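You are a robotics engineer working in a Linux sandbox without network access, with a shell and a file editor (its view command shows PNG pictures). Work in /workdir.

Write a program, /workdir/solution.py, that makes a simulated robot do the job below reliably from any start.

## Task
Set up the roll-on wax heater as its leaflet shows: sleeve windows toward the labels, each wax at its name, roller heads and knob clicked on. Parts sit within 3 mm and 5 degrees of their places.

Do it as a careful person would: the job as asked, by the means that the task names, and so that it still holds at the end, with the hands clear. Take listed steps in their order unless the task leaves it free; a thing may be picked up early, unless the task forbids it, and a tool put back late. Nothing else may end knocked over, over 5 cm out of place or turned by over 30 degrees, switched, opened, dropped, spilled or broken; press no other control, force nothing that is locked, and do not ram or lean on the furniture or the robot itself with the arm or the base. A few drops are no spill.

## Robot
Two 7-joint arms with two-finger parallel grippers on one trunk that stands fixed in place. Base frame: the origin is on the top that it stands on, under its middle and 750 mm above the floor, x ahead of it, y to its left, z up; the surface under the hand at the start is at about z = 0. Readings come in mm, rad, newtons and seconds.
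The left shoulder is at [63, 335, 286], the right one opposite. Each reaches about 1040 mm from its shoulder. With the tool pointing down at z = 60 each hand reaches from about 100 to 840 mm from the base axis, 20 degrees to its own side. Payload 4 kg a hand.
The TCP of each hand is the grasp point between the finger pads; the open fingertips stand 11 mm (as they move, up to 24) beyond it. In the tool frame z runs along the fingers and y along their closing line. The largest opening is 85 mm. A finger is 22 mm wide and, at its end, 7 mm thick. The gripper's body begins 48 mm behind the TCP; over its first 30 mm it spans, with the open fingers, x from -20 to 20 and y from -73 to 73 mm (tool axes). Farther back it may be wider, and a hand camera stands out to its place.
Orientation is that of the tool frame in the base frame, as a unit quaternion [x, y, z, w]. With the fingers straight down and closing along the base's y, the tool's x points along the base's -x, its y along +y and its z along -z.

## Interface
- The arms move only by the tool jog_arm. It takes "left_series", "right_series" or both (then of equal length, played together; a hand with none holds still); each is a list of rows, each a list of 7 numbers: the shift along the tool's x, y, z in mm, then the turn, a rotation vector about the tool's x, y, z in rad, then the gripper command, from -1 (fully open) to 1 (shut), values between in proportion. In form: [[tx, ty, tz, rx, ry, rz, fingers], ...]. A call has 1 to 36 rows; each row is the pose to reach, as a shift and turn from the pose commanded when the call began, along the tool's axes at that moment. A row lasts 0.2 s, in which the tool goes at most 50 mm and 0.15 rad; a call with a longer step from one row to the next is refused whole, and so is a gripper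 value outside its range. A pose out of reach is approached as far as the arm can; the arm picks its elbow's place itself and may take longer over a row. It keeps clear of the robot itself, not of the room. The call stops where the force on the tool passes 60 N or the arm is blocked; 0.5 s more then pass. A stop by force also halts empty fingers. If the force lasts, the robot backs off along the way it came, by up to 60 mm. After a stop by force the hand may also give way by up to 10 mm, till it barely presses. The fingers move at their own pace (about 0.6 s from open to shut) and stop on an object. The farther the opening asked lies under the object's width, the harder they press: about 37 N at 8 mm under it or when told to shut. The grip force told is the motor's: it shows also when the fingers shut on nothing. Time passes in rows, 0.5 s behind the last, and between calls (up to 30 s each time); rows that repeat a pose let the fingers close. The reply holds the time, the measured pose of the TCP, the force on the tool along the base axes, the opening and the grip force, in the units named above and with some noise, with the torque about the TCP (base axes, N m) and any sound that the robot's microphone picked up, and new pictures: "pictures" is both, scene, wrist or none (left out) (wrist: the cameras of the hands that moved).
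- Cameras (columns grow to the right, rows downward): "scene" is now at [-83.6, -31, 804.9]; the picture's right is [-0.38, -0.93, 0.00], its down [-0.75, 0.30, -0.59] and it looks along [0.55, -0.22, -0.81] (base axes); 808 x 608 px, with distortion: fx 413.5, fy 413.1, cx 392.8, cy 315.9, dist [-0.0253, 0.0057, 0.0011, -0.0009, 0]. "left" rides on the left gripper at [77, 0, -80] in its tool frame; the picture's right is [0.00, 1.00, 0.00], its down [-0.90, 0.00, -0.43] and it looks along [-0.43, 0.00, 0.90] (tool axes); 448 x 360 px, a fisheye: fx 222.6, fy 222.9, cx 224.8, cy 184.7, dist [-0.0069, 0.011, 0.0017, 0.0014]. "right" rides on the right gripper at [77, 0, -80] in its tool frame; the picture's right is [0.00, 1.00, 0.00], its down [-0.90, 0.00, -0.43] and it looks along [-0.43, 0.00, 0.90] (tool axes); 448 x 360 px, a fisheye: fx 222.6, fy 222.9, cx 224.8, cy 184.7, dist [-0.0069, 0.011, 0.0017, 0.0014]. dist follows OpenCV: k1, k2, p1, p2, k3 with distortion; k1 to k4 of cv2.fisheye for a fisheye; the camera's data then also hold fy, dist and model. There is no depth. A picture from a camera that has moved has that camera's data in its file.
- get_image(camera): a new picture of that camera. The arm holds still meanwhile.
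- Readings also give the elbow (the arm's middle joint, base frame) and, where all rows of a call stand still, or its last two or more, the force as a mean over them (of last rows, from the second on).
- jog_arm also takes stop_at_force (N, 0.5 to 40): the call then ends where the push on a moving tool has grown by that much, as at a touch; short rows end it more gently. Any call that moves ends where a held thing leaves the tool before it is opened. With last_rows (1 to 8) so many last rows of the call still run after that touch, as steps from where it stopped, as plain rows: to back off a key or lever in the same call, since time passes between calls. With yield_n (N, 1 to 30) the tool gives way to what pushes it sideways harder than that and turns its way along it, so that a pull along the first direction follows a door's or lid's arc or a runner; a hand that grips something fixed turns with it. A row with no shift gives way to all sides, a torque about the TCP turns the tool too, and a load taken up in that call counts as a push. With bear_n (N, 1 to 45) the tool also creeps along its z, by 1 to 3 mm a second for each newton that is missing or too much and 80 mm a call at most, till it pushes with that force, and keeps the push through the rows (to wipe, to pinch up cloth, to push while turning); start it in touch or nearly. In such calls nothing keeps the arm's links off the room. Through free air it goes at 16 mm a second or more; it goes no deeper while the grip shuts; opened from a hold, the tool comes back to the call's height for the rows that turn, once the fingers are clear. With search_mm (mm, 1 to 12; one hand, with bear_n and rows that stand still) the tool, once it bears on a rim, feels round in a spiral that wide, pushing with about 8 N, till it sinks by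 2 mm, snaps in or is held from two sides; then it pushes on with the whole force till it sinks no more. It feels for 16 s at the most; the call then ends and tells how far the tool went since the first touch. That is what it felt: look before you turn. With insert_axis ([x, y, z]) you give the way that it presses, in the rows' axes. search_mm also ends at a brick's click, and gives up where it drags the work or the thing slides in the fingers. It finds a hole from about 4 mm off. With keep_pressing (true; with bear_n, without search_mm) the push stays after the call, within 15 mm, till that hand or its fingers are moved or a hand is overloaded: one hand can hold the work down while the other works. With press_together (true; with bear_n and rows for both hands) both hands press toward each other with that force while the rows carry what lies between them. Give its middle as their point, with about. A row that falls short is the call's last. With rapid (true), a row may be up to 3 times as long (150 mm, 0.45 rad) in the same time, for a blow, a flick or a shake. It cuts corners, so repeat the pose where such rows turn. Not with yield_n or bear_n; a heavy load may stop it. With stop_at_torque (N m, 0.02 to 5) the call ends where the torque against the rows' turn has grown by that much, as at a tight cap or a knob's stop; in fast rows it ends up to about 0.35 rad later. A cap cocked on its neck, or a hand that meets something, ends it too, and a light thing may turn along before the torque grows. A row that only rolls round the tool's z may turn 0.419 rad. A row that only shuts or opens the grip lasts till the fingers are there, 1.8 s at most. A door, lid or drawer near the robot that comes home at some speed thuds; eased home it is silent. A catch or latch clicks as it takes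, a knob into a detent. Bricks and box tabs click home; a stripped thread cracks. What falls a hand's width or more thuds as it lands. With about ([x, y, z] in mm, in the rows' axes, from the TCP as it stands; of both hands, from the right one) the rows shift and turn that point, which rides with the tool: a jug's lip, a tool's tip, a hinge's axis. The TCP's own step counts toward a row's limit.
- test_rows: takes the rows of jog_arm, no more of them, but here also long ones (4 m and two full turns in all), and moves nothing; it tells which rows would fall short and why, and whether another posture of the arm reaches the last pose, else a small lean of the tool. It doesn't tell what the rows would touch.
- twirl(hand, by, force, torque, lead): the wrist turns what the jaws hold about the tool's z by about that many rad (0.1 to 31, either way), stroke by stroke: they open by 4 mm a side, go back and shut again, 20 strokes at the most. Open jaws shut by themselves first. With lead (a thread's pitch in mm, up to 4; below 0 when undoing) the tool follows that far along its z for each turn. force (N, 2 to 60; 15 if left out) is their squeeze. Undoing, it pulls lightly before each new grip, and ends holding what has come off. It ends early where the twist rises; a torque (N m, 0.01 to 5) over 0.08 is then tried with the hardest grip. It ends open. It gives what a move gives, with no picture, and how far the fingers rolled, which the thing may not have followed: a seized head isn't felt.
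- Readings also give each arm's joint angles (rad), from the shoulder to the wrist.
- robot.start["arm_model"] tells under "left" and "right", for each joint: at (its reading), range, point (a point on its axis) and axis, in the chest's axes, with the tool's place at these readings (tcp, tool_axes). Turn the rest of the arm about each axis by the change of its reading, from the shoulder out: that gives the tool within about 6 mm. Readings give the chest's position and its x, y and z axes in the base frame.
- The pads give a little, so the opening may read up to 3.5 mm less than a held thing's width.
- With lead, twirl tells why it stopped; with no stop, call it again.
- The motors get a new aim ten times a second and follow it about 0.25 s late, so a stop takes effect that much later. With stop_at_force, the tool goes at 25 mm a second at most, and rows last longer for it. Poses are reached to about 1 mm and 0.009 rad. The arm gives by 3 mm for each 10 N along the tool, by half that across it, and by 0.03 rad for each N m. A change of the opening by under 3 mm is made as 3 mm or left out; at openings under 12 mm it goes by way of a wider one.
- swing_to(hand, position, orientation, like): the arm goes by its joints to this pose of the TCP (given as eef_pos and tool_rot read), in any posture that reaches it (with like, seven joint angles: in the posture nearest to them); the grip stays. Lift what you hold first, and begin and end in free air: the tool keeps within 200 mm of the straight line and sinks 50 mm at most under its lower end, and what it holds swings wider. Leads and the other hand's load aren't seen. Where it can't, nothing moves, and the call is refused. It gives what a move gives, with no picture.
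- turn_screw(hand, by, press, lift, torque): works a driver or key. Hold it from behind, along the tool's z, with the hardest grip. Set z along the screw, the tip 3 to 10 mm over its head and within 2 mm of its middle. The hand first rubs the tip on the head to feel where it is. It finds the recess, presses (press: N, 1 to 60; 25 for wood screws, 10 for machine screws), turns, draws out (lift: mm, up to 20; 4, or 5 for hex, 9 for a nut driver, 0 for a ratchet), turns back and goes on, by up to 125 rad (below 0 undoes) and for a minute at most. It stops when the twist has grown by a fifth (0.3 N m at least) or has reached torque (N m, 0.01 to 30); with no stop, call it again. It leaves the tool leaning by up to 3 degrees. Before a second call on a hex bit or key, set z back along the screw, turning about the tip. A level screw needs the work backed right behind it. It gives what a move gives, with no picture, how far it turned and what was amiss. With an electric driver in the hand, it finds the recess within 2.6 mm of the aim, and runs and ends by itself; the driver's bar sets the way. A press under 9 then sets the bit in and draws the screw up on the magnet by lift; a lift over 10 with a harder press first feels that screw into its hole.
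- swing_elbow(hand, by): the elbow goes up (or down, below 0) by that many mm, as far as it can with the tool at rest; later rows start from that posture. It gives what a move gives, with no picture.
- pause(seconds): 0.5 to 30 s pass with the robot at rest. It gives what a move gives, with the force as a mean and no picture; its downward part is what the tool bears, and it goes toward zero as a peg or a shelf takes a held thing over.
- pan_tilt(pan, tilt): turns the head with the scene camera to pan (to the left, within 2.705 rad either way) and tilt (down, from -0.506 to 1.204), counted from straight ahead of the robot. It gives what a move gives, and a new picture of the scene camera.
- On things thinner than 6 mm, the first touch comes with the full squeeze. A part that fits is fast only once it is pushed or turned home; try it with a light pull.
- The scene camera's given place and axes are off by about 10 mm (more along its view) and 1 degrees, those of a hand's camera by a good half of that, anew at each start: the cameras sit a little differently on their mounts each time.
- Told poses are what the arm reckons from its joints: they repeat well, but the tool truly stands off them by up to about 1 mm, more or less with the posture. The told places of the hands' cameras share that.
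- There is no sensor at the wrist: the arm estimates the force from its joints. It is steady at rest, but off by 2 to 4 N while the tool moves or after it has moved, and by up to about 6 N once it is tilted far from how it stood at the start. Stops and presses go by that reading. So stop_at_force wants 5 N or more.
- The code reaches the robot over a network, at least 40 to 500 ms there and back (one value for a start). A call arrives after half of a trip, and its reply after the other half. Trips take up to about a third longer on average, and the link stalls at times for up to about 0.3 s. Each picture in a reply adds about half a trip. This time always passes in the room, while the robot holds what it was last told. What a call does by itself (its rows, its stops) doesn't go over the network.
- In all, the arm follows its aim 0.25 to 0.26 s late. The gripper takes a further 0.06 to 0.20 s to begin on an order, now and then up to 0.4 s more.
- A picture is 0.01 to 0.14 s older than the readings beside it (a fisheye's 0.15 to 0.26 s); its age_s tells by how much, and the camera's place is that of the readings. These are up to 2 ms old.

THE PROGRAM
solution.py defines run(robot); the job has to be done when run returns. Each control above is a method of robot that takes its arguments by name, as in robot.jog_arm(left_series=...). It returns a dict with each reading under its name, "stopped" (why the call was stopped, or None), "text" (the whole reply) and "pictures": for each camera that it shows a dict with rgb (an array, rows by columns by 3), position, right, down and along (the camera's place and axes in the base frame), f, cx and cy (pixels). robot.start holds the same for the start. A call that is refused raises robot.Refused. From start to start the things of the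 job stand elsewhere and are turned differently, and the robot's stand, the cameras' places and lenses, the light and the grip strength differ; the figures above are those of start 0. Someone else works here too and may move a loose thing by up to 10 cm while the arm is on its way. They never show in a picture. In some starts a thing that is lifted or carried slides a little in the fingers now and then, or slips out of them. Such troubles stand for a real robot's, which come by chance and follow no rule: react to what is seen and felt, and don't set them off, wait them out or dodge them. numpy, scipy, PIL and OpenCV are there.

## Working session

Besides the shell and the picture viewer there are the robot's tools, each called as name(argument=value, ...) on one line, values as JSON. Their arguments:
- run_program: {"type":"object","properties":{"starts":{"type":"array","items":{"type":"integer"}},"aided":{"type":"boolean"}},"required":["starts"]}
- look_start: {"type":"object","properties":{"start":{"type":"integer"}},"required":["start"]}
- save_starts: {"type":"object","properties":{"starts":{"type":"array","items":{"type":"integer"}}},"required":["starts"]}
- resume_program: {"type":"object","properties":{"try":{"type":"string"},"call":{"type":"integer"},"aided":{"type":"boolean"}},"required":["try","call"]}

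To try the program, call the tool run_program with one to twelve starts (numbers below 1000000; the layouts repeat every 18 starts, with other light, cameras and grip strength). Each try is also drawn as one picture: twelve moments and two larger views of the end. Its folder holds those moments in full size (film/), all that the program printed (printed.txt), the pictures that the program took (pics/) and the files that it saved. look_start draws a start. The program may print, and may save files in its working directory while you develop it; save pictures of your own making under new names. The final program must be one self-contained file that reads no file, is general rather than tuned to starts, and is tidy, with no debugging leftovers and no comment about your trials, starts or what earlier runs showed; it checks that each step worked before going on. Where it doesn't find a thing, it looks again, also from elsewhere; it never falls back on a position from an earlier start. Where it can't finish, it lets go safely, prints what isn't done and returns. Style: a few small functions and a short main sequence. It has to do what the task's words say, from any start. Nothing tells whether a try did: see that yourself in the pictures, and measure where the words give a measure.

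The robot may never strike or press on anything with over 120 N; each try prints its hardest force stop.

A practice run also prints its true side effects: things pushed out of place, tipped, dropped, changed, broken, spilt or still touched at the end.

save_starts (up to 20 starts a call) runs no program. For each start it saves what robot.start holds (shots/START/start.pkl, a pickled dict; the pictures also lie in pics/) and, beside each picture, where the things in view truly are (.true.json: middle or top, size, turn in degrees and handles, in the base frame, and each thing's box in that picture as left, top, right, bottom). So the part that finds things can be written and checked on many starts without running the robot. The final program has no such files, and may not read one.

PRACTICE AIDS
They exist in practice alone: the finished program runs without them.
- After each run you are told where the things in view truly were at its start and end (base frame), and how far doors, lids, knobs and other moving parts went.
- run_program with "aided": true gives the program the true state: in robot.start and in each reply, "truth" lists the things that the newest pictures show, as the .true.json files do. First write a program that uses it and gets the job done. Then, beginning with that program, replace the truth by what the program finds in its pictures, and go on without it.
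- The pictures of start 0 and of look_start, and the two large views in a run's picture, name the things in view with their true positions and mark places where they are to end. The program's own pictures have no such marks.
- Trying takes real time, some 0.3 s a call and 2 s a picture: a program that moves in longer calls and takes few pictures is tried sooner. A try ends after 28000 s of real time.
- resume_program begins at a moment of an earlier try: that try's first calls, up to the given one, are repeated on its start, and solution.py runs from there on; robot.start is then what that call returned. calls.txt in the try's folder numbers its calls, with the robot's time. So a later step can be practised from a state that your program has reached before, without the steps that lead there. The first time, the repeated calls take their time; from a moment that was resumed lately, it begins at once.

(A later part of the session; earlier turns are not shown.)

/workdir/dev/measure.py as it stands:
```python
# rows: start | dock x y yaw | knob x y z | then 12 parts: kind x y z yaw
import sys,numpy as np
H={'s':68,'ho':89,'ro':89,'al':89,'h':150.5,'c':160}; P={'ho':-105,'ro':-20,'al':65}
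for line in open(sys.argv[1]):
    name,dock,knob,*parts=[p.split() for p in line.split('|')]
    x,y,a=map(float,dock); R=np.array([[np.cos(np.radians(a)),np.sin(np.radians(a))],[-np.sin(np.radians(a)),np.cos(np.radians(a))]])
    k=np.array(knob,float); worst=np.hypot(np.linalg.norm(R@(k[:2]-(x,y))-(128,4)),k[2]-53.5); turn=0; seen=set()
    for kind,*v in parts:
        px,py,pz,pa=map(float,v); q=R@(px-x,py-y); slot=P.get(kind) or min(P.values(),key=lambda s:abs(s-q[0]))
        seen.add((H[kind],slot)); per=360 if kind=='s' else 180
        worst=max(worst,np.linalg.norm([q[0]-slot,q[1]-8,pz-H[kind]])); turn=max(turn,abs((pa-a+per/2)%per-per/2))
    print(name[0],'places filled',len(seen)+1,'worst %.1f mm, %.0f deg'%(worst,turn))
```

```bash
cd /workdir && cat src/g_job.py
```

```text
# ---------------------------------------------------------------- taking and putting

def track_dock(bench, arm, views):
    """Keeps the dock and what sits in it where the views show them; if it has gone from there, finds it anew."""
    dock, blockers = bench.dock, bench.blockers(bench.dock)
    T, support = fit(dock.shape, dock.pose, views, blockers, (3, 3, .1, .0005, .0005, .02))
    trace("dock", n=len(support), score=score(support), off=between(dock.pose, T))
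    if len(support) < 40 or score(support) > .35:
        return move_along(bench.heater, T @ inv(dock.pose))
    views = bench.views(arm, dock.middle, 350, dock.pose[:3, 0], 3, *bench.heater, slant=.36)
    found = spot_dock(views, dock.middle, 300, bench.blockers(*bench.heater), .45)
    if found:
        move_along(bench.heater, found.pose @ inv(dock.pose))
    raise Trouble("the dock is not where it was")


def see_load(bench, arm, view):
    """Finds from a picture how the part sits in the fingers, for it may have slid down or swung."""
    part, blockers = arm.load, bench.blockers(arm.load)
    downward = arm.pose @ pose(turn=np.arctan2(-arm.pose[2, 0], -arm.pose[2, 2]) * Y)

    def refit(x, z, turn):
        start = downward @ pose((x, 0, z), turn * Y) @ inv(downward) @ part.pose
        return fit(part.shape, start, [view], blockers, (5, .3, 5, .005, .15, .005), (9, 6, 4, 3, 2, 2, 1.5), arm.pose)

    def worth(fitted):
        slide = between(arm.pose, fitted[0] @ inv(arm.grip))
        return merit(fitted) - .2 * norm(slide[:3]) - 12 * norm(slide[3:])

    kept = fit(part.shape, part.pose, [view], blockers, (.8, .3, .8, .005, .012, .005), (3, 2, 2, 1.5), arm.pose)
    slides = product((0, -6, 6), range(-7, 36, 7), (0, -.2, .2, -.45, .45)) if score(kept[1]) < .6 else [(0, 0, 0)]
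    slid = max((refit(*slide) for slide in slides), key=worth)
    T, support = slid if score(slid[1]) > max(score(kept[1]) + .06, .45) and worth(slid) > merit(kept) + 2 else kept
    trace("load", n=len(support), kept=score(kept[1]), slid=score(slid[1]), off=between(arm.pose, T @ inv(arm.grip)))
    if score(support) > .3:
        part.pose, arm.grip = T, inv(arm.pose) @ T


def aim(bench, arm, end, holders=()):
    """The tool's pose that puts the held part at the pose end, if the hand still has room there."""
    goal = end @ inv(arm.grip)
    shut, opened = (hand_blocks(arm.gap + spare, fingertip(arm.gap)) for spare in (0, 8))
    if (room(arm, goal[None], opened, bench.obstacles(arm, *holders))[0] < 1
            or room(arm, goal[None], shut, solids([*holders, bench.board]))[0] < -2):
        raise Trouble(f"the {arm.load.kind} has slid so that the hand has no room to put it in its place")
    return goal


def back_off(arm, gap):
    """Opens the fingers so wide and draws them back."""
    arm.load = None
    arm.jog([arm.pose], gap)
    arm.follow(sweep(arm.pose, arm.pose @ pose(-BACK_OFF * Z)))


def give_up_grip(bench, arm, goal, opening, why):
    bench.failed_holds.append(goal)
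    back_off(arm, opening)
    raise Trouble(why)


def pick(bench, arm, part, move):
    """Takes a part, after a last look that it is still there."""
    bench.go(arm, skewed(part, move.skew) @ move.grip @ pose(-BACK_OFF * Z), move.opening)
    T, support = fit(part.shape, part.pose, [arm.look()], bench.blockers(part), (1.5, 1.5, .5, .01, .01, .04))
    trace("pick", n=len(support), score=score(support), off=between(part.pose, T))
    if score(support) < .45 * part.score:
        part.score = 0
        bench.failed_holds.append(part.pose @ move.grip)
        raise Trouble(f"the {part.kind} is not where it was")
    part.pose = T
    goal = skewed(part, move.skew) @ move.grip
    arm.follow(sweep(arm.pose, goal @ pose(-(BACK_OFF - 10) * Z)))
    if arm.feel(goal, 9) and norm(arm.pose[:3, 3] - goal[:3, 3]) > 2.5:
        give_up_grip(bench, arm, goal, move.opening, f"the fingers met something on their way to the {part.kind}")
    arm.jog([arm.pose], move.width - 8)
    trace("shut", gap=arm.gap, off=between(goal, arm.pose))
    if not -4 < arm.gap - move.width < 2.5 + 35 * abs(move.skew):
        give_up_grip(bench, arm, goal, move.opening, f"the fingers hold {arm.gap:.0f} mm, not the {part.kind}")
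    arm.load, arm.grip = part, inv(move.grip)
    lift = 25 + min(1.5 * part.shape.size[2], 70) * bool(part.holders)
    part.holders = []
    arm.follow(sweep(arm.pose, raised(arm.pose, lift)))


def set_down(bench, arm, end, release):
    """Sets the held part down so that it lies as in the pose end."""
    part = arm.load
    bench.go(arm, raised(end, HOVER) @ inv(arm.grip))
    see_load(bench, arm, arm.look())
    goal = aim(bench, arm, end)
    arm.follow(sweep(arm.pose, raised(goal, HOVER)))
    touched = arm.feel(raised(goal, 8), 9) or arm.feel(raised(goal, -40), 6, 1.5)
    trace("down", touched=touched, off=between(goal, arm.pose))
    if not touched:
        raise Trouble(f"nothing bears the {part.kind} where it was to be set down")
    back_off(arm, release)
    part.pose, part.views = righted(part, part.pose) if end[2, 2] > .7 else part.pose, []


def put_aside(bench, arm):
    """Sets whatever the hand holds down on a free place, lying as nearly as may be as it does now."""
    part = arm.load
    turns = sorted(steady_turns(part.kind), key=lambda turn: -pose(turn=turn)[2, :3] @ part.pose[2, :3])[:2]
    for lift in (0, 5, 12):
        ends = raised(resting_places(bench, part, turns), lift)
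        cost, releases = access(bench, arm, part, ends @ inv(arm.grip), np.full(len(ends), arm.gap))
        if np.isfinite(cost).any():
            best = np.argmin(cost + bench.random.random(len(cost)))
            return set_down(bench, arm, ends[best], releases[best])
    raise Trouble(f"there is no free place for the {part.kind}")


def empty_hands(bench):
    for arm in bench.arms:
        if arm.load:
            put_aside(bench, arm)


def push_out(bench, part):
    """Pushes a part that the fingers cannot get round into the open, with their shut tips."""
    arm = bench.use(bench.arms[0])
    start, shift = plan_push(bench, arm, part)
    bench.go(arm, raised(start, 50), 0)
    if not arm.feel(start, 8):
        arm.feel(shift @ start, 15)
    trace("push", off=between(shift @ start, arm.pose), shift=shift[:3, 3], lean=start[2, 2])
    part.score = 0
    arm.follow(sweep(arm.pose, pose(50 * Z - .15 * shift[:3, 3]) @ arm.pose))


# ---------------------------------------------------------------- the steps of the leaflet

class Step:
    """One part to be seated at an offset in its holder, which is the dock or the part of an earlier step.

    Over its seat it meets the holder's rim at the height depth, and is caught in it below the height caught.
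    """

    def __init__(self, name, kind, holder, offset, depth, caught, clicks=False):
        self.name, self.kind, self.holder, self.offset = name, kind, holder, offset
        self.depth, self.caught, self.clicks = depth, caught, clicks
        self.turns = np.arange(0, 2 * PI, {"knob": PI / 6, "sleeve": 2 * PI}.get(kind, PI))    # that change nothing
        self.part, self.clicked, self.tries = None, False, 0

    @property
    def holders(self):
        """What lies under the part, from the dock up."""
        return [*self.holder.holders, self.holder.part] if isinstance(self.holder, Step) else [self.holder]

    @property
    def goal(self):
        return self.holders[-1].pose @ pose(self.offset)

    def nearest(self, T):
        """Of the poses that count as seated, the one nearest to T."""
        return min(self.goal @ pose(turn=self.turns[:, None] * Z), key=lambda goal: norm(between(goal, T)[3:]))

    def height(self, T):
        return T[2, 3] - self.goal[2, 3]

    def holds(self, T, height=3):
        """Whether a part that is seen at T sits in this seat, or at most so much over it; a click counts for much."""
        rim = pose(self.depth * Z)
        off = between(self.nearest(T) @ rim, T @ rim) / (2 if self.clicked else 1)
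        square = norm(off[3:5]) < .09 and (abs(off[5]) < .09 or self.kind == "knob")
        return norm(off[:2]) < 4 and -3 < off[2] < height and square


def read_labels(dock):
    """The waxes in the order of the pockets, told by the colours of their labels."""
    def suits(x, wax):
        points = place(dock.pose, np.array([(x + dx, dy, 36.) for dx in range(-24, 25, 4) for dy in (-35, -19)]))
        return sum(cv2.remap(view.colours[COLOURS.index(wax)], np.float32(view.project(points[None])), None,
                             cv2.INTER_NEAREST).mean() for view in dock.views)

    return max(permutations(WAXES), key=lambda order: sum(map(suits, POCKETS, order)))


def leaflet_steps(dock):
    order = read_labels(dock)
    knob = Step("knob", "knob", dock, (128, 4, 36), 11, 4, clicks=True)
    sleeves = [Step(f"{wax} sleeve", "sleeve", dock, (x, 8, 16), 20, 10) for wax, x in zip(order, POCKETS)]
    waxes = [Step(f"{wax} cartridge", wax, sleeve, (0, 0, 10), 78, 58) for wax, sleeve in zip(order, sleeves)]
    heads = [Step(f"{wax.kind} roller head", "head", wax, (0, 0, 102), 8, 7, clicks=True) for wax in waxes]
    covers = [Step(f"{wax} cover", "cover", head, (0, 0, 12), 17, 4) for wax, head in zip(order, heads)]
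    return [knob, *sleeves, *waxes, *heads, *covers]


def see_holder(bench, arm, holder, view):
    """Where a holder shows in a picture; its edges lie close together, so the fit starts from several places."""
    blockers, doubt = bench.blockers(holder), (1.2, 1.2, .05, .0005, .0005, .015)
    fits = [fit(holder.shape, holder.pose @ pose(shift), [view], blockers, doubt, (2.5, 2, 1.5, 1.5))
            for shift in product((0, -3, 3), (0, -3, 3), [0])]
    T, support = max(fits, key=lambda fitted: score(fitted[1]) + .06 * (fitted is fits[0]))
    trace("holder", n=len(support), first=score(fits[0][1]), score=score(support), off=between(holder.pose, T))
    if len(support) > 20 and score(support) < .3:
        track_dock(bench, arm, [view])
        raise Trouble(f"the {holder.kind} does not show where it was")
    return T


def line_up(bench, arm, step):
    """Looks at the held part and its holder; gives the tool's pose that seats the part."""
    view, holder = arm.look(), step.holders[-1]
    see_load(bench, arm, view)
    seen = see_holder(bench, arm, holder, view)
    return aim(bench, arm, seen @ inv(holder.pose) @ step.nearest(arm.load.pose), step.holders)


def press(arm, stages):
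    """Presses straight down, stage by stage (force, step) till a click is heard, and then once more."""
    for force, step in stages:
        arm.feel(raised(arm.pose, -12 - force / 1.5), force, step)
        trace("press", force=force, z=arm.pose[2, 3], clicked=arm.clicked)
        if arm.clicked:
            arm.feel(raised(arm.pose, -25), 22, 1.5)
            return


def insert(bench, arm, step, attempt):
    """Lowers the held part into its holder, feeling for the opening if it meets the rim; tells whether it went in."""
    def over():
        return arm.pose[2, 3] - goal[2, 3]

    beside = place(pose(turn=2.5 * attempt * Z), 1.4 * X) * (attempt > 0)     # later attempts aim a little to the side
    for height in (14, 5):
        goal = pose(beside) @ line_up(bench, arm, step)
        if arm.feel(raised(goal, step.depth + height), 9):
            trace("early", over=over())
            arm.grip = inv(arm.pose) @ raised(arm.load.pose, step.depth - step.height(arm.load.pose))   # it hangs lower
            return False
        arm.follow([raised(goal, step.depth + height)])
    arm.clicked = False
    arm.feel(raised(goal, -8), 8, 2 if step.depth < 30 else 3)
    trace("touch", over=over(), off=between(goal, arm.pose))
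    if over() > step.caught + (1 if attempt % 2 else 2.5):
        arm.jog([arm.pose], bear_n=15, search_mm=3 + attempt // 2, insert_axis=(-arm.pose[2, :3]).tolist())
        trace("spiral", over=over(), off=between(goal, arm.pose), why=str(arm.reply["stopped"])[29:80])
    if step.clicks and over() < step.caught + 2.5:
        press(arm, ((26, 1.3), (40, 1.3)))
    elif not step.clicks and 2 < over() < step.depth - 8:
        arm.feel(raised(arm.pose, -over() - 12), 15, 3)
    see_load(bench, arm, arm.look())
    trace("in", over=step.height(arm.load.pose), clicked=arm.clicked)
    return step.clicks and arm.clicked or step.height(arm.load.pose) < step.caught


def seat(bench, arm, step, move):
    """Brings the held part over its holder, puts it in and lets go."""
    part = arm.load
    bench.go(arm, raised(move.end, step.depth + HOVER) @ inv(arm.grip))
    for attempt in range(6):
        if insert(bench, arm, step, attempt):
            part.pose, part.holders = raised(step.nearest(part.pose), step.height(part.pose)), step.holders
            back_off(arm, move.release)
            step.clicked = step.clicks and arm.clicked
            return
        arm.follow(sweep(arm.pose, raised(arm.pose, max(step.depth + 30 - step.height(part.pose), 20))))
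    bench.failed_holds.append(move.end @ move.grip)
    raise Trouble(f"the {step.name} does not go in")


def press_on_top(bench, arm, step, part):
    """Pushes a part home with the fingertips: shut ones, or on a sleeve one on each wall."""
    gap, top = 26 * (part.kind == "sleeve"), part.shape.points[:, 2].max()
    goals = step.nearest(part.pose) @ pose((top + fingertip(gap)) * Z, [0 * Z, PI * Z]) @ DOWN
    free = room(arm, goals, hand_blocks(gap, fingertip(gap)), bench.obstacles(arm, part, *step.holders))
    goal = goals[np.argmin(arm.strain(goals) + (free < 5))]
    above = raised(goal, max(step.height(part.pose), 0) + 30)
    bench.go(arm, above, gap)
    arm.clicked = False
    arm.feel(raised(goal, -5), 8 if step.clicks else 20, 3)
    trace("top", over=arm.pose[2, 3] - goal[2, 3])
    if step.clicks:
        press(arm, ((30, 1.3), (40, 1.3), (40, 4)))
    arm.follow(sweep(arm.pose, raised(above, 20)))
    step.clicked = step.clicks and arm.clicked


def sits(bench, arm, step, part):
    """Looks whether a part sits as it should, from the labels' side and in doubt from more; notes how it lies."""
    views, height = [arm.look()], step.height(part.pose)
    for direction in ((0, .7, -1), (.6, .2, -1), (-.6, .2, -1)):
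        middle = place(step.nearest(part.pose), part.shape.middle)
        view = bench.view(arm, middle, 190, bench.dock.pose[:3, :3] @ direction, part, *step.holders)
        views += [view] if view else []
        track_dock(bench, arm, views)
        blockers, starts = bench.blockers(part), raised(step.nearest(part.pose), np.array([0, height]))
        fits = [fit(part.shape, T, views, blockers, (3, 3, 4, .05, .05, .1)) for T in starts]
        part.pose, support = max(fits, key=merit)
        part.score = score(support) if part.kind != "sleeve" else settle(part, views, blockers).score
        trace("check", score=part.score, off=between(step.nearest(part.pose), part.pose))
        if part.score > .35 and step.holds(part.pose):
            part.pose = step.nearest(part.pose)
            return True
    part.score *= part.score > .35
    return False


def find_part(bench, step):
    """The loose part for a step that is easiest to take, freshly seen from close by."""
    def ease(part):
        move = plan_move(bench, bench.arms[:1], part, part.pose, step, 0)
        on_heater = level_distance(part.middle[None], bench.dock)[0] == 0
        return ((move.cost if move else 20) + 10 * (part.score < SURE) + 8 * max(part.tries - 2, 0)
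                - 20 * on_heater - 50 * (part.holders == step.holders))

    def known():
        return [part for part in bench.loose if part.kind == step.kind]

    searches = [search_from_head, search_all_round, search_on_heater, search_all_round]
    if step.tries > 4 and step.kind in missing(bench) or min((part.tries for part in known()), default=0) > 3:
        searches[step.tries % 4](bench, step, LIKELY)
    for looks in range(14):
        lost, least = next((part for part in bench.loose if not part.score), None), max(SURE - .015 * looks, LIKELY)
        if lost:
            inspect(bench, lost, least)
            if step.kind in missing(bench) and level_distance(lost.middle[None], bench.dock)[0] < 120:
                search_on_heater(bench, step, LIKELY)
            trace("lost", kind=step.kind, things=[(t.kind, t.score, t.pose) for t in known()])
        elif known():
            part = inspect(bench, min(known(), key=ease), least)
            trace("inspect", kind=step.kind, found=part and (part.score, part.pose))
            if part:
                part.tries += 1
                return part
        elif searches:
            searches.pop(0)(bench, step, LIKELY - .03 * (3 - len(searches)))
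            trace("search", kind=step.kind, left=len(searches), things=[(t.kind, t.score, t.pose) for t in known()])
    raise Trouble(f"no {step.kind} is to be seen")


def try_step(bench, step):
    """Brings a part one move nearer to its seat; once it is there, sees that it sits right."""
    empty_hands(bench)
    part, arm = find_part(bench, step), bench.arms[0]
    if not step.holds(part.pose, step.caught + 2):
        stalled = part.tries % 6 == 0 and not part.holders
        move = None if stalled else choose_move(bench, part, step)
        if not move:
            return push_out(bench, part)
        trace("move", name=step.name, side=move.arm.side, cost=move.cost, seats=move.seats, skew=move.skew, grip=move.grip, end=move.end, part=part.pose)
        arm, step.clicked = bench.use(move.arm), False
        pick(bench, arm, part, move)
        if not move.seats:
            return set_down(bench, arm, move.end, min(move.release - move.width + arm.gap, OPEN))
        seat(bench, arm, step, move)
    if not step.clicked and (step.clicks or step.height(part.pose) > 3):
        arm = bench.use(bench.arms[0])
        press_on_top(bench, arm, step, part)
    if not sits(bench, arm, step, part):
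        raise Trouble(f"the {step.name} does not show in its seat as it should")
    if step.clicks and not step.clicked:
        print(f"No click was heard from the {step.name}, but it sits at its depth.")
    step.part, part.holders, part.views, arm.snags = part, step.holders, [], NOTHING
    bench.loose.remove(part)
    bench.seated.append(part)


def look_over(bench, step):
    """Looks again at a part that was seated, and takes its step up again if it has come out."""
    empty_hands(bench)
    part = step.part
    if not sits(bench, bench.use(bench.arms[0]), step, part):
        step.part = None
        bench.seated.remove(part)
        bench.loose.append(part)
        raise Trouble("it no longer sits in its place")


def clear_hand(bench, arm):
    if arm.load:
        put_aside(bench, arm)
    arm.park()


def let_go(bench, arm):
    """Lowers what the hand still holds till something bears it, lets go and leaves."""
    if arm.load and arm.feel(raised(arm.pose, -arm.load.middle[2]), 6, 3):
        back_off(arm, min(arm.gap + 10, OPEN))
    clear_hand(bench, arm)


def tried(name, action, bench, *arguments):
    """Tells whether an action went without trouble, and prints the trouble if not."""
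    try:
        action(bench, *arguments)
    except (Trouble, bench.robot.Refused) as trouble:
        print(f"{name}: {trouble}")
        return False
    return True


def work_through(bench, steps):
    """Works on the first step that is not done, till all are or that one has been tried too often."""
    while (step := next((step for step in steps if not step.part), None)) and step.tries < 24:
        step.tries += 1
        if not tried(step.name, try_step, bench, step) and isinstance(step.holder, Step):
            tried(step.holder.name, look_over, bench, step.holder)


def run(robot):
    bench, steps = Bench(robot), []
    if any(tried("first look", take_stock, bench) for _ in range(3)):
        trace("stock", things=[(t.kind, t.score, t.pose) for t in bench.things() + [bench.board] if t], mount=bench.arms[0].mount)
        steps = leaflet_steps(bench.dock)
        work_through(bench, steps)
        for step in steps:
            if step.part and step.kind in ("knob", "cover"):
                tried(step.name, look_over, bench, step)
        work_through(bench, steps)
    for arm in bench.arms:
        if not any(tried(f"{arm.side} hand", way, bench, arm) for way in (clear_hand, clear_hand, let_go)):
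            print(f"Not done: the {arm.side} hand is not parked.")
    undone = [step.name for step in steps if not step.part] if steps else ["everything"]
    print("Not done: " + ", ".join(undone) if undone else "The heater is set up.")
```

run_program(starts=[145,146,147,148,149,150,151,153,188,612347], aided=false)

```text
start 145: the program ran to its end; ended at 1219 s after 456 calls; force stops 0; side effects: none; picture: runs/036_start145/film.png
truly, at the start (base frame, mm): heater dock middle [428.0, -216.0, 32.0], turned -46.0 degrees; heating sleeve middle [55.0, -162.0, 44.0], turned -24.0 degrees; honey roll-on cartridge middle [687.0, -400.0, 63.0], turned 122.0 degrees; roller cover middle [190.0, -140.0, 20.0], turned -46.0 degrees; heating sleeve middle [199.0, -47.0, 52.0], turned 54.0 degrees; rose roll-on cartridge middle [611.0, -529.0, 63.0], turned -78.0 degrees; roller cover middle [263.0, -100.0, 20.0], turned -129.0 degrees; heating sleeve middle [219.0, 61.0, 52.0], turned -168.0 degrees; aloe roll-on cartridge middle [352.0, -427.0, 17.0], turned 159.0 degrees; roller cover middle [290.0, -42.0, 20.0], turned -46.0 degrees; roller head middle [473.0, -403.0, 23.0], turned -43.0 degrees; roller head middle [548.0, -406.0, 23.0], turned -46.0 degrees; roller head middle [598.0, -357.0, 23.0], turned -46.0 degrees; heat knob middle [312.0, -275.0, 18.0], turned -15.0 degrees; wax heater leaflet middle [514.0, -26.0, 133.0], turned -49.0 degrees; wax board middle [398.0, -245.0, 4.0], turned -46.0 degrees
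truly, at the end (base frame, mm): heater dock middle [429.0, -215.0, 32.0], turned -46.0 degrees; heating sleeve middle [480.0, -256.0, 68.0], turned -46.0 degrees; honey roll-on cartridge middle [361.0, -134.0, 89.0], turned -46.0 degrees; roller cover middle [421.0, -194.0, 160.0], turned -46.0 degrees; heating sleeve middle [361.0, -134.0, 68.0], turned -46.0 degrees; rose roll-on cartridge middle [421.0, -195.0, 89.0], turned -45.0 degrees; roller cover middle [480.0, -255.0, 160.0], turned 134.0 degrees; heating sleeve middle [421.0, -195.0, 68.0], turned -46.0 degrees; aloe roll-on cartridge middle [480.0, -256.0, 89.0], turned -46.0 degrees; roller cover middle [361.0, -133.0, 160.0], turned -46.0 degrees; roller head middle [361.0, -134.0, 151.0], turned 134.0 degrees; roller head middle [480.0, -256.0, 150.0], turned -46.0 degrees; roller head middle [421.0, -195.0, 150.0], turned -46.0 degrees; heat knob middle [522.0, -304.0, 54.0], turned -141.0 degrees
The heater is set up.

start 146: the program ran to its end; ended at 1117 s after 475 calls; force stops 0; side effects: none; picture: runs/036_start146/film.png
truly, at the start (base frame, mm): heater dock middle [426.0, -211.0, 32.0], turned -45.0 degrees; heating sleeve middle [80.0, -192.0, 44.0], turned -32.0 degrees; honey roll-on cartridge middle [715.0, -426.0, 63.0], turned 90.0 degrees; roller cover middle [205.0, -170.0, 20.0], turned 78.0 degrees; heating sleeve middle [202.0, -49.0, 52.0], turned 175.0 degrees; rose roll-on cartridge middle [476.0, -638.0, 55.0], turned 65.0 degrees; roller cover middle [346.0, -279.0, 20.0], turned 9.0 degrees; heating sleeve middle [218.0, 42.0, 52.0], turned -45.0 degrees; aloe roll-on cartridge middle [648.0, -480.0, 63.0], turned 104.0 degrees; roller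 cover middle [295.0, -52.0, 20.0], turned -132.0 degrees; roller head middle [499.0, -449.0, 23.0], turned -45.0 degrees; roller head middle [568.0, -416.0, 23.0], turned 68.0 degrees; roller head middle [630.0, -366.0, 23.0], turned -37.0 degrees; heat knob middle [266.0, -226.0, 18.0], turned -127.0 degrees; wax heater leaflet middle [574.0, -89.0, 133.0], turned -45.0 degrees; wax board middle [396.0, -240.0, 4.0], turned -45.0 degrees
truly, at the end (base frame, mm): heater dock middle [426.0, -211.0, 32.0], turned -45.0 degrees; heating sleeve middle [477.0, -251.0, 68.0], turned -45.0 degrees; honey roll-on cartridge middle [358.0, -131.0, 89.0], turned -45.0 degrees; roller cover middle [358.0, -130.0, 160.0], turned 135.0 degrees; heating sleeve middle [418.0, -190.0, 68.0], turned -45.0 degrees; rose roll-on cartridge middle [418.0, -190.0, 89.0], turned 135.0 degrees; roller cover middle [477.0, -250.0, 160.0], turned 134.0 degrees; heating sleeve middle [358.0, -131.0, 68.0], turned -45.0 degrees; aloe roll-on cartridge middle [477.0, -250.0, 89.0], turned 135.0 degrees; roller cover middle [418.0, -191.0, 160.0], turned 135.0 degrees; roller head middle [418.0, -190.0, 151.0], turned -45.0 degrees; roller head middle [358.0, -131.0, 150.0], turned -45.0 degrees; roller head middle [477.0, -250.0, 150.0], turned -46.0 degrees; heat knob middle [519.0, -299.0, 54.0], turned 108.0 degrees
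The heater is set up.

start 147: the program ran to its end; ended at 1743 s after 669 calls; force stops 0; side effects: none; picture: runs/036_start147/film.png
truly, at the start (base frame, mm): heater dock middle [505.0, -297.0, 32.0], turned -46.0 degrees; heating sleeve middle [196.0, -143.0, 52.0], turned -46.0 degrees; honey roll-on cartridge middle [771.0, -508.0, 63.0], turned -24.0 degrees; roller cover middle [268.0, -220.0, 20.0], turned -46.0 degrees; heating sleeve middle [230.0, -63.0, 52.0], turned -102.0 degrees; rose roll-on cartridge middle [543.0, -663.0, 55.0], turned -13.0 degrees; roller cover middle [337.0, -186.0, 20.0], turned 137.0 degrees; heating sleeve middle [418.0, -17.0, 44.0], turned -119.0 degrees; aloe roll-on cartridge middle [731.0, -573.0, 63.0], turned -99.0 degrees; roller cover middle [369.0, -122.0, 20.0], turned -46.0 degrees; roller head middle [529.0, -470.0, 23.0], turned 118.0 degrees; roller head middle [662.0, -522.0, 23.0], turned 103.0 degrees; roller head middle [712.0, -448.0, 23.0], turned -112.0 degrees; heat knob middle [364.0, -274.0, 18.0], turned 131.0 degrees; wax heater leaflet middle [682.0, -198.0, 133.0], turned -43.0 degrees; wax board middle [475.0, -326.0, 4.0], turned -46.0 degrees
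truly, at the end (base frame, mm): heater dock middle [505.0, -296.0, 32.0], turned -46.0 degrees; heating sleeve middle [556.0, -337.0, 68.0], turned -46.0 degrees; honey roll-on cartridge middle [438.0, -215.0, 89.0], turned -46.0 degrees; roller cover middle [556.0, -337.0, 160.0], turned -46.0 degrees; heating sleeve middle [497.0, -276.0, 68.0], turned -46.0 degrees; rose roll-on cartridge middle [496.0, -276.0, 89.0], turned 134.0 degrees; roller cover middle [496.0, -276.0, 160.0], turned -46.0 degrees; heating sleeve middle [438.0, -215.0, 68.0], turned -46.0 degrees; aloe roll-on cartridge middle [556.0, -338.0, 89.0], turned -46.0 degrees; roller cover middle [439.0, -215.0, 160.0], turned 134.0 degrees; roller head middle [556.0, -338.0, 150.0], turned 134.0 degrees; roller head middle [438.0, -215.0, 150.0], turned 134.0 degrees; roller head middle [496.0, -276.0, 151.0], turned -46.0 degrees; heat knob middle [597.0, -386.0, 54.0], turned 78.0 degrees
aloe sleeve: the aloe sleeve does not go in
rose cartridge: the rose slipped out of the fingers
rose cartridge: the rose slipped out of the fingers
rose cartridge: the rose slipped out of the fingers
aloe cartridge: the aloe slipped out of the fingers
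aloe roller head: the head is not where it was
The heater is set up.

start 148: the program ran to its end; ended at 1311 s after 448 calls; force stops 0; side effects: none; picture: runs/036_start148/film.png
truly, at the start (base frame, mm): heater dock middle [451.0, -212.0, 32.0], turned -48.0 degrees; heating sleeve middle [58.0, -147.0, 44.0], turned 157.0 degrees; honey roll-on cartridge middle [477.0, -378.0, 63.0], turned 45.0 degrees; roller cover middle [211.0, -106.0, 20.0], turned -141.0 degrees; heating sleeve middle [139.0, 28.0, 52.0], turned -152.0 degrees; rose roll-on cartridge middle [425.0, -612.0, 55.0], turned 136.0 degrees; roller cover middle [313.0, -244.0, 20.0], turned -72.0 degrees; heating sleeve middle [205.0, 83.0, 52.0], turned -4.0 degrees; aloe roll-on cartridge middle [680.0, -431.0, 63.0], turned 126.0 degrees; roller cover middle [308.0, -63.0, 20.0], turned -124.0 degrees; roller head middle [378.0, -349.0, 23.0], turned -62.0 degrees; roller head middle [548.0, -399.0, 23.0], turned -45.0 degrees; roller head middle [622.0, -338.0, 23.0], turned 174.0 degrees; heat knob middle [221.0, -186.0, 18.0], turned -69.0 degrees; wax heater leaflet middle [527.0, -38.0, 133.0], turned -44.0 degrees; practice nail stick middle [741.0, 133.0, 4.0], turned -125.0 degrees
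truly, at the end (base frame, mm): heater dock middle [451.0, -212.0, 32.0], turned -49.0 degrees; heating sleeve middle [500.0, -256.0, 68.0], turned -48.0 degrees; honey roll-on cartridge middle [388.0, -129.0, 89.0], turned -48.0 degrees; roller cover middle [389.0, -129.0, 160.0], turned 132.0 degrees; heating sleeve middle [445.0, -191.0, 68.0], turned -49.0 degrees; rose roll-on cartridge middle [445.0, -191.0, 89.0], turned 132.0 degrees; roller cover middle [445.0, -191.0, 160.0], turned 131.0 degrees; heating sleeve middle [388.0, -129.0, 68.0], turned -48.0 degrees; aloe roll-on cartridge middle [500.0, -255.0, 89.0], turned 132.0 degrees; roller cover middle [500.0, -255.0, 160.0], turned 132.0 degrees; roller head middle [444.0, -191.0, 151.0], turned -48.0 degrees; roller head middle [388.0, -129.0, 151.0], turned 132.0 degrees; roller head middle [500.0, -256.0, 151.0], turned 131.0 degrees; heat knob middle [539.0, -305.0, 54.0], turned -58.0 degrees
honey cover: the cover is not where it was
The heater is set up.

start 149: the program ran to its end; ended at 1509 s after 602 calls; force stops 0; side effects: none; picture: runs/036_start149/film.png
truly, at the start (base frame, mm): heater dock middle [426.0, -211.0, 32.0], turned -45.0 degrees; heating sleeve middle [93.0, -182.0, 44.0], turned 14.0 degrees; honey roll-on cartridge middle [461.0, -379.0, 63.0], turned 148.0 degrees; roller cover middle [202.0, -102.0, 20.0], turned -101.0 degrees; heating sleeve middle [57.0, 70.0, 19.0], turned -129.0 degrees; rose roll-on cartridge middle [613.0, -614.0, 55.0], turned -83.0 degrees; roller cover middle [340.0, -319.0, 20.0], turned 98.0 degrees; heating sleeve middle [190.0, 90.0, 52.0], turned -92.0 degrees; aloe roll-on cartridge middle [758.0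, -358.0, 13.0], turned -20.0 degrees; roller cover middle [315.0, -28.0, 20.0], turned -77.0 degrees; roller head middle [473.0, -476.0, 20.0], turned 152.0 degrees; roller head middle [599.0, -401.0, 23.0], turned -142.0 degrees; roller head middle [632.0, -338.0, 23.0], turned 144.0 degrees; heat knob middle [296.0, -203.0, 18.0], turned -124.0 degrees; wax heater leaflet middle [550.0, -47.0, 133.0], turned -46.0 degrees; wax board middle [396.0, -240.0, 4.0], turned -45.0 degrees
truly, at the end (base frame, mm): heater dock middle [426.0, -210.0, 32.0], turned -45.0 degrees; heating sleeve middle [417.0, -191.0, 68.0], turned -45.0 degrees; honey roll-on cartridge middle [357.0, -130.0, 89.0], turned -45.0 degrees; roller cover middle [478.0, -251.0, 160.0], turned -45.0 degrees; heating sleeve middle [478.0, -251.0, 68.0], turned -45.0 degrees; rose roll-on cartridge middle [417.0, -190.0, 89.0], turned -45.0 degrees; roller cover middle [417.0, -190.0, 160.0], turned -45.0 degrees; heating sleeve middle [357.0, -130.0, 68.0], turned -45.0 degrees; aloe roll-on cartridge middle [479.0, -251.0, 89.0], turned -46.0 degrees; roller cover middle [358.0, -130.0, 160.0], turned 135.0 degrees; roller head middle [417.0, -190.0, 150.0], turned 135.0 degrees; roller head middle [357.0, -130.0, 151.0], turned 135.0 degrees; roller head middle [479.0, -251.0, 151.0], turned 135.0 degrees; heat knob middle [520.0, -298.0, 54.0], turned -68.0 degrees
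rose cover: the cover slipped out of the fingers
The heater is set up.

start 150: the program ran to its end; ended at 1294 s after 530 calls; force stops 0; side effects: none; picture: runs/036_start150/film.png
truly, at the start (base frame, mm): heater dock middle [426.0, -211.0, 32.0], turned -45.0 degrees; heating sleeve middle [127.0, -99.0, 52.0], turned 56.0 degrees; honey roll-on cartridge middle [707.0, -448.0, 63.0], turned 102.0 degrees; roller cover middle [353.0, -315.0, 20.0], turned -151.0 degrees; heating sleeve middle [127.0, -1.0, 52.0], turned 50.0 degrees; rose roll-on cartridge middle [554.0, -489.0, 63.0], turned 7.0 degrees; roller cover middle [297.0, -252.0, 20.0], turned 135.0 degrees; heating sleeve middle [306.0, 39.0, 48.0], turned -167.0 degrees; aloe roll-on cartridge middle [619.0, -423.0, 63.0], turned 133.0 degrees; roller cover middle [333.0, -26.0, 19.0], turned 52.0 degrees; roller head middle [430.0, -387.0, 23.0], turned 150.0 degrees; roller head middle [548.0, -399.0, 23.0], turned -45.0 degrees; roller head middle [598.0, -350.0, 23.0], turned -45.0 degrees; heat knob middle [216.0, -210.0, 16.0], turned -47.0 degrees; wax heater leaflet middle [603.0, -124.0, 133.0], turned -48.0 degrees; wax board middle [396.0, -240.0, 4.0], turned -45.0 degrees
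truly, at the end (base frame, mm): heater dock middle [426.0, -211.0, 32.0], turned -45.0 degrees; heating sleeve middle [417.0, -191.0, 68.0], turned -45.0 degrees; honey roll-on cartridge middle [358.0, -131.0, 89.0], turned 135.0 degrees; roller cover middle [417.0, -191.0, 160.0], turned 135.0 degrees; heating sleeve middle [478.0, -252.0, 68.0], turned -45.0 degrees; rose roll-on cartridge middle [416.0, -191.0, 89.0], turned -45.0 degrees; roller cover middle [478.0, -251.0, 161.0], turned -45.0 degrees; heating sleeve middle [358.0, -131.0, 68.0], turned -45.0 degrees; aloe roll-on cartridge middle [478.0, -252.0, 89.0], turned 135.0 degrees; roller cover middle [358.0, -131.0, 160.0], turned -45.0 degrees; roller head middle [478.0, -252.0, 151.0], turned 135.0 degrees; roller head middle [416.0, -191.0, 150.0], turned -45.0 degrees; roller head middle [358.0, -131.0, 151.0], turned 135.0 degrees; heat knob middle [519.0, -298.0, 54.0], turned -164.0 degrees
aloe sleeve: the sleeve slipped out of the fingers
honey cartridge: the honey slipped out of the fingers
rose cartridge: the rose slipped out of the fingers
aloe roller head: the head is not where it was
The heater is set up.

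start 151: the program ran to its end; ended at 1571 s after 625 calls; force stops 0; side effects: none; picture: runs/036_start151/film.png
truly, at the start (base frame, mm): heater dock middle [355.0, -281.0, 32.0], turned -45.0 degrees; heating sleeve middle [54.0, -157.0, 52.0], turned -15.0 degrees; honey roll-on cartridge middle [603.0, -453.0, 63.0], turned 149.0 degrees; roller cover middle [117.0, -209.0, 20.0], turned -45.0 degrees; heating sleeve middle [85.0, -89.0, 52.0], turned 122.0 degrees; rose roll-on cartridge middle [379.0, -668.0, 55.0], turned -105.0 degrees; roller cover middle [166.0, -159.0, 20.0], turned -45.0 degrees; heating sleeve middle [180.0, 30.0, 47.0], turned -10.0 degrees; aloe roll-on cartridge middle [592.0, -673.0, 13.0], turned 10.0 degrees; roller cover middle [216.0, -110.0, 20.0], turned -45.0 degrees; roller head middle [368.0, -511.0, 20.0], turned 142.0 degrees; roller head middle [477.0, -470.0, 23.0], turned -45.0 degrees; roller head middle [527.0, -421.0, 23.0], turned -45.0 degrees; heat knob middle [158.0, -255.0, 18.0], turned 0.0 degrees; wax heater leaflet middle [505.0, -156.0, 133.0], turned -51.0 degrees; wax board middle [325.0, -311.0, 4.0], turned -45.0 degrees
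truly, at the end (base frame, mm): heater dock middle [356.0, -281.0, 32.0], turned -45.0 degrees; heating sleeve middle [348.0, -262.0, 68.0], turned -45.0 degrees; honey roll-on cartridge middle [288.0, -201.0, 89.0], turned 136.0 degrees; roller cover middle [409.0, -321.0, 160.0], turned 135.0 degrees; heating sleeve middle [288.0, -201.0, 68.0], turned -45.0 degrees; rose roll-on cartridge middle [348.0, -262.0, 89.0], turned -44.0 degrees; roller cover middle [347.0, -261.0, 160.0], turned -45.0 degrees; heating sleeve middle [408.0, -322.0, 68.0], turned -45.0 degrees; aloe roll-on cartridge middle [409.0, -322.0, 89.0], turned 135.0 degrees; roller cover middle [288.0, -202.0, 160.0], turned 135.0 degrees; roller head middle [348.0, -262.0, 151.0], turned 135.0 degrees; roller head middle [288.0, -201.0, 150.0], turned -44.0 degrees; roller head middle [409.0, -322.0, 151.0], turned -45.0 degrees; heat knob middle [450.0, -369.0, 54.0], turned 59.0 degrees
honey sleeve: the sleeve slipped out of the fingers
honey sleeve: the sleeve slipped out of the fingers
aloe cartridge: the aloe slipped out of the fingers
The heater is set up.

start 153: the program ran to its end; ended at 1172 s after 441 calls; force stops 0; side effects: none; picture: runs/036_start153/film.png
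truly, at the start (base frame, mm): heater dock middle [496.0, -281.0, 32.0], turned -45.0 degrees; heating sleeve middle [194.0, -148.0, 52.0], turned -168.0 degrees; honey roll-on cartridge middle [757.0, -522.0, 63.0], turned -44.0 degrees; roller cover middle [297.0, -297.0, 18.0], turned 37.0 degrees; heating sleeve middle [237.0, -81.0, 52.0], turned -45.0 degrees; rose roll-on cartridge middle [564.0, -649.0, 55.0], turned 180.0 degrees; roller cover middle [271.0, -177.0, 20.0], turned 58.0 degrees; heating sleeve middle [360.0, 21.0, 44.0], turned 74.0 degrees; aloe roll-on cartridge middle [504.0, -459.0, 63.0], turned 142.0 degrees; roller cover middle [357.0, -110.0, 20.0], turned -45.0 degrees; roller head middle [569.0, -520.0, 23.0], turned -45.0 degrees; roller head middle [619.0, -470.0, 23.0], turned -45.0 degrees; roller head middle [695.0, -432.0, 23.0], turned -100.0 degrees; heat knob middle [359.0, -247.0, 18.0], turned -49.0 degrees; wax board middle [467.0, -311.0, 4.0], turned -45.0 degrees; wax heater leaflet middle [680.0, -176.0, 133.0], turned -48.0 degrees
truly, at the end (base frame, mm): heater dock middle [498.0, -281.0, 32.0], turned -45.0 degrees; heating sleeve middle [489.0, -261.0, 68.0], turned -45.0 degrees; honey roll-on cartridge middle [429.0, -201.0, 89.0], turned -45.0 degrees; roller cover middle [549.0, -322.0, 160.0], turned -45.0 degrees; heating sleeve middle [549.0, -321.0, 68.0], turned -45.0 degrees; rose roll-on cartridge middle [488.0, -262.0, 89.0], turned 136.0 degrees; roller cover middle [488.0, -261.0, 160.0], turned 135.0 degrees; heating sleeve middle [429.0, -201.0, 68.0], turned -45.0 degrees; aloe roll-on cartridge middle [550.0, -322.0, 89.0], turned 135.0 degrees; roller cover middle [429.0, -201.0,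 160.0], turned 135.0 degrees; roller head middle [550.0, -322.0, 150.0], turned -46.0 degrees; roller head middle [488.0, -262.0, 151.0], turned -45.0 degrees; roller head middle [429.0, -201.0, 150.0], turned -45.0 degrees; heat knob middle [591.0, -369.0, 54.0], turned -105.0 degrees
The heater is set up.

start 188: the program ran to its end; ended at 1522 s after 587 calls; force stops 0; side effects: none; picture: runs/036_start188/film.png
truly, at the start (base frame, mm): heater dock middle [355.0, -281.0, 32.0], turned -45.0 degrees; heating sleeve middle [-5.0, -229.0, 44.0], turned 10.0 degrees; honey roll-on cartridge middle [684.0, -587.0, 25.0], turned -62.0 degrees; roller cover middle [249.0, -337.0, 20.0], turned 18.0 degrees; heating sleeve middle [58.0, -103.0, 52.0], turned 72.0 degrees; rose roll-on cartridge middle [401.0, -637.0, 25.0], turned -149.0 degrees; roller cover middle [173.0, -124.0, 20.0], turned 90.0 degrees; heating sleeve middle [105.0, 22.0, 51.0], turned 77.0 degrees; aloe roll-on cartridge middle [281.0, -504.0, 13.0], turned 106.0 degrees; roller cover middle [260.0, -107.0, 20.0], turned -135.0 degrees; roller head middle [428.0, -520.0, 23.0], turned -45.0 degrees; roller head middle [477.0, -470.0, 23.0], turned -45.0 degrees; roller head middle [527.0, -421.0, 23.0], turned -45.0 degrees; heat knob middle [183.0, -298.0, 18.0], turned -111.0 degrees; wax heater leaflet middle [502.0, -149.0, 133.0], turned -44.0 degrees; wax board middle [325.0, -311.0, 4.0], turned -45.0 degrees
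truly, at the end (base frame, mm): heater dock middle [356.0, -281.0, 32.0], turned -45.0 degrees; heating sleeve middle [406.0, -322.0, 68.0], turned -45.0 degrees; honey roll-on cartridge middle [288.0, -201.0, 89.0], turned -45.0 degrees; roller cover middle [407.0, -321.0, 160.0], turned -46.0 degrees; heating sleeve middle [287.0, -201.0, 68.0], turned -45.0 degrees; rose roll-on cartridge middle [346.0, -261.0, 89.0], turned -45.0 degrees; roller cover middle [288.0, -201.0, 160.0], turned -44.0 degrees; heating sleeve middle [347.0, -261.0, 68.0], turned -45.0 degrees; aloe roll-on cartridge middle [406.0, -322.0, 89.0], turned -46.0 degrees; roller cover middle [346.0, -260.0, 160.0], turned 134.0 degrees; roller head middle [406.0, -322.0, 150.0], turned -45.0 degrees; roller head middle [347.0, -261.0, 151.0], turned -45.0 degrees; roller head middle [288.0, -201.0, 150.0], turned 135.0 degrees; heat knob middle [449.0, -369.0, 54.0], turned 118.0 degrees
The heater is set up.

start 612347: the program ran to its end; ended at 1480 s after 581 calls; force stops 0; side effects: none; picture: runs/036_start612347/film.png
truly, at the start (base frame, mm): heater dock middle [426.0, -211.0, 32.0], turned -45.0 degrees; heating sleeve middle [93.0, -182.0, 44.0], turned 14.0 degrees; honey roll-on cartridge middle [461.0, -379.0, 63.0], turned 148.0 degrees; roller cover middle [202.0, -103.0, 20.0], turned -101.0 degrees; heating sleeve middle [57.0, 70.0, 19.0], turned -129.0 degrees; rose roll-on cartridge middle [613.0, -615.0, 55.0], turned -83.0 degrees; roller cover middle [340.0, -319.0, 20.0], turned 98.0 degrees; heating sleeve middle [190.0, 90.0, 52.0], turned -92.0 degrees; aloe roll-on cartridge middle [758.0, -358.0, 13.0], turned -20.0 degrees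; roller cover middle [315.0, -28.0, 20.0], turned -77.0 degrees; roller head middle [473.0, -476.0, 20.0], turned 152.0 degrees; roller head middle [599.0, -401.0, 23.0], turned -142.0 degrees; roller head middle [632.0, -338.0, 23.0], turned 143.0 degrees; heat knob middle [296.0, -203.0, 18.0], turned -125.0 degrees; wax heater leaflet middle [550.0, -47.0, 133.0], turned -47.0 degrees; wax board middle [396.0, -240.0, 4.0], turned -45.0 degrees
truly, at the end (base frame, mm): heater dock middle [427.0, -210.0, 32.0], turned -45.0 degrees; heating sleeve middle [419.0, -190.0, 68.0], turned -45.0 degrees; honey roll-on cartridge middle [357.0, -131.0, 89.0], turned -45.0 degrees; roller cover middle [418.0, -189.0, 160.0], turned -45.0 degrees; heating sleeve middle [479.0, -251.0, 68.0], turned -45.0 degrees; rose roll-on cartridge middle [418.0, -190.0, 89.0], turned -45.0 degrees; roller cover middle [479.0, -251.0, 160.0], turned -45.0 degrees; heating sleeve middle [357.0, -130.0, 68.0], turned -45.0 degrees; aloe roll-on cartridge middle [479.0, -251.0, 89.0], turned -45.0 degrees; roller cover middle [357.0, -130.0, 160.0], turned 135.0 degrees; roller head middle [418.0, -190.0, 150.0], turned 135.0 degrees; roller head middle [357.0, -131.0, 150.0], turned 135.0 degrees; roller head middle [479.0, -251.0, 151.0], turned 136.0 degrees; heat knob middle [520.0, -298.0, 54.0], turned -84.0 degrees
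honey sleeve: the sleeve slipped out of the fingers
rose sleeve: the sleeve slipped out of the fingers
The heater is set up.
```

```bash
cd /workdir && cat > tmp/end_036.txt <<'EOF'
145|429 -215 -46|522 -304 54|s 480 -256 68 -46|ho 361 -134 89 -46|c 421 -194 160 -46|s 361 -134 68 -46|ro 421 -195 89 -45|c 480 -255 160 134|s 421 -195 68 -46|al 480 -256 89 -46|c 361 -133 160 -46|h 361 -134 151 134|h 480 -256 150 -46|h 421 -195 150 -46
146|426 -211 -45|519 -299 54|s 477 -251 68 -45|ho 358 -131 89 -45|c 358 -130 160 135|s 418 -190 68 -45|ro 418 -190 89 135|c 477 -250 160 134|s 358 -131 68 -45|al 477 -250 89 135|c 418 -191 160 135|h 418 -190 151 -45|h 358 -131 150 -45|h 477 -250 150 -46
147|505 -296 -46|597 -386 54|s 556 -337 68 -46|ho 438 -215 89 -46|c 556 -337 160 -46|s 497 -276 68 -46|ro 496 -276 89 134|c 496 -276 160 -46|s 438 -215 68 -46|al 556 -338 89 -46|c 439 -215 160 134|h 556 -338 150 134|h 438 -215 150 134|h 496 -276 151 -46
148|451 -212 -49|539 -305 54|s 500 -256 68 -48|ho 388 -129 89 -48|c 389 -129 160 132|s 445 -191 68 -49|ro 445 -191 89 132|c 445 -191 160 131|s 388 -129 68 -48|al 500 -255 89 132|c 500 -255 160 132|h 444 -191 151 -48|h 388 -129 151 132|h 500 -256 151 131
149|426 -210 -45|520 -298 54|s 417 -191 68 -45|ho 357 -130 89 -45|c 478 -251 160 -45|s 478 -251 68 -45|ro 417 -190 89 -45|c 417 -190 160 -45|s 357 -130 68 -45|al 479 -251 89 -46|c 358 -130 160 135|h 417 -190 150 135|h 357 -130 151 135|h 479 -251 151 135
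150|426 -211 -45|519 -298 54|s 417 -191 68 -45|ho 358 -131 89 135|c 417 -191 160 135|s 478 -252 68 -45|ro 416 -191 89 -45|c 478 -251 161 -45|s 358 -131 68 -45|al 478 -252 89 135|c 358 -131 160 -45|h 478 -252 151 135|h 416 -191 150 -45|h 358 -131 151 135
151|356 -281 -45|450 -369 54|s 348 -262 68 -45|ho 288 -201 89 136|c 409 -321 160 135|s 288 -201 68 -45|ro 348 -262 89 -44|c 347 -261 160 -45|s 408 -322 68 -45|al 409 -322 89 135|c 288 -202 160 135|h 348 -262 151 135|h 288 -201 150 -44|h 409 -322 151 -45
153|498 -281 -45|591 -369 54|s 489 -261 68 -45|ho 429 -201 89 -45|c 549 -322 160 -45|s 549 -321 68 -45|ro 488 -262 89 136|c 488 -261 160 135|s 429 -201 68 -45|al 550 -322 89 135|c 429 -201 160 135|h 550 -322 150 -46|h 488 -262 151 -45|h 429 -201 150 -45
188|356 -281 -45|449 -369 54|s 406 -322 68 -45|ho 288 -201 89 -45|c 407 -321 160 -46|s 287 -201 68 -45|ro 346 -261 89 -45|c 288 -201 160 -44|s 347 -261 68 -45|al 406 -322 89 -46|c 346 -260 160 134|h 406 -322 150 -45|h 347 -261 151 -45|h 288 -201 150 135
612347|427 -210 -45|520 -298 54|s 419 -190 68 -45|ho 357 -131 89 -45|c 418 -189 160 -45|s 479 -251 68 -45|ro 418 -190 89 -45|c 479 -251 160 -45|s 357 -130 68 -45|al 479 -251 89 -45|c 357 -130 160 135|h 418 -190 150 135|h 357 -131 150 135|h 479 -251 151 136
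EOF
python3 dev/measure.py tmp/end_036.txt; cmp solution.py runs/036_start188/solution.py && cmp solution.py runs/035_start136/solution.py && echo "same file as run"
echo slips: $(cat runs/035_*/printed.txt runs/036_*/printed.txt | grep -c slipped) in $(grep -l slipped runs/035_*/printed.txt runs/036_*/printed.txt | wc -l) tries
cat runs/035_*/printed.txt runs/036_*/printed.txt | grep -v slipped | sort | uniq -c
grep -nE 'trace\(|open\(|imwrite|imread|pickle|truth|time\.sleep|np\.load|np\.save' solution.py; grep -nE '^(import|from) ' solution.py; grep -niE '#.*(start|trial|run |layout)' solution.py; head -20 solution.py
```

```text
145 places filled 13 worst 1.3 mm, 1 deg
146 places filled 13 worst 1.5 mm, 1 deg
147 places filled 13 worst 1.2 mm, 0 deg
148 places filled 13 worst 1.7 mm, 1 deg
149 places filled 13 worst 1.6 mm, 1 deg
150 places filled 13 worst 1.6 mm, 0 deg
151 places filled 13 worst 1.6 mm, 1 deg
153 places filled 13 worst 1.8 mm, 1 deg
188 places filled 13 worst 1.9 mm, 1 deg
612347 places filled 13 worst 1.7 mm, 1 deg
same file as run
slips: 29 in 10 tries
     20 The heater is set up.
      3 aloe roller head: the head is not where it was
      1 aloe sleeve: the aloe sleeve does not go in
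      1 honey cartridge: the honey is not where it was
      1 honey cover: the cover is not where it was
      1 honey cover: the fingers hold 24 mm, not the cover
      1 rose sleeve: the rose sleeve does not show in its seat as it should
6:from collections import namedtuple
7:from functools import cache, cached_property
8:from itertools import permutations, product
10:import cv2
11:import numpy as np
12:from numpy.linalg import inv, norm
13:from scipy.optimize import least_squares
14:from scipy.spatial.transform import Rotation
238:WIDE = (8, 6, 5, 4, 3, 2, 2, 1.5)       # how many pixels a fit reaches out, round by round, from a rough start
"""Sets up the roll-on wax heater in the leaflet's order: knob, sleeves, cartridges, heads, covers.

Every thing is a small solid model whose edges are fitted to the hand cameras' pictures.
Lengths are in mm, angles in rad; a pose is a 4 x 4 matrix in the base frame.
"""
from collections import namedtuple
from functools import cache, cached_property
from itertools import permutations, product

import cv2
import numpy as np
from numpy.linalg import inv, norm
from scipy.optimize import least_squares
from scipy.spatial.transform import Rotation

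X, Y, Z = np.eye(3)
PI = np.pi
NOTHING = np.empty((0, 4, 4))
```

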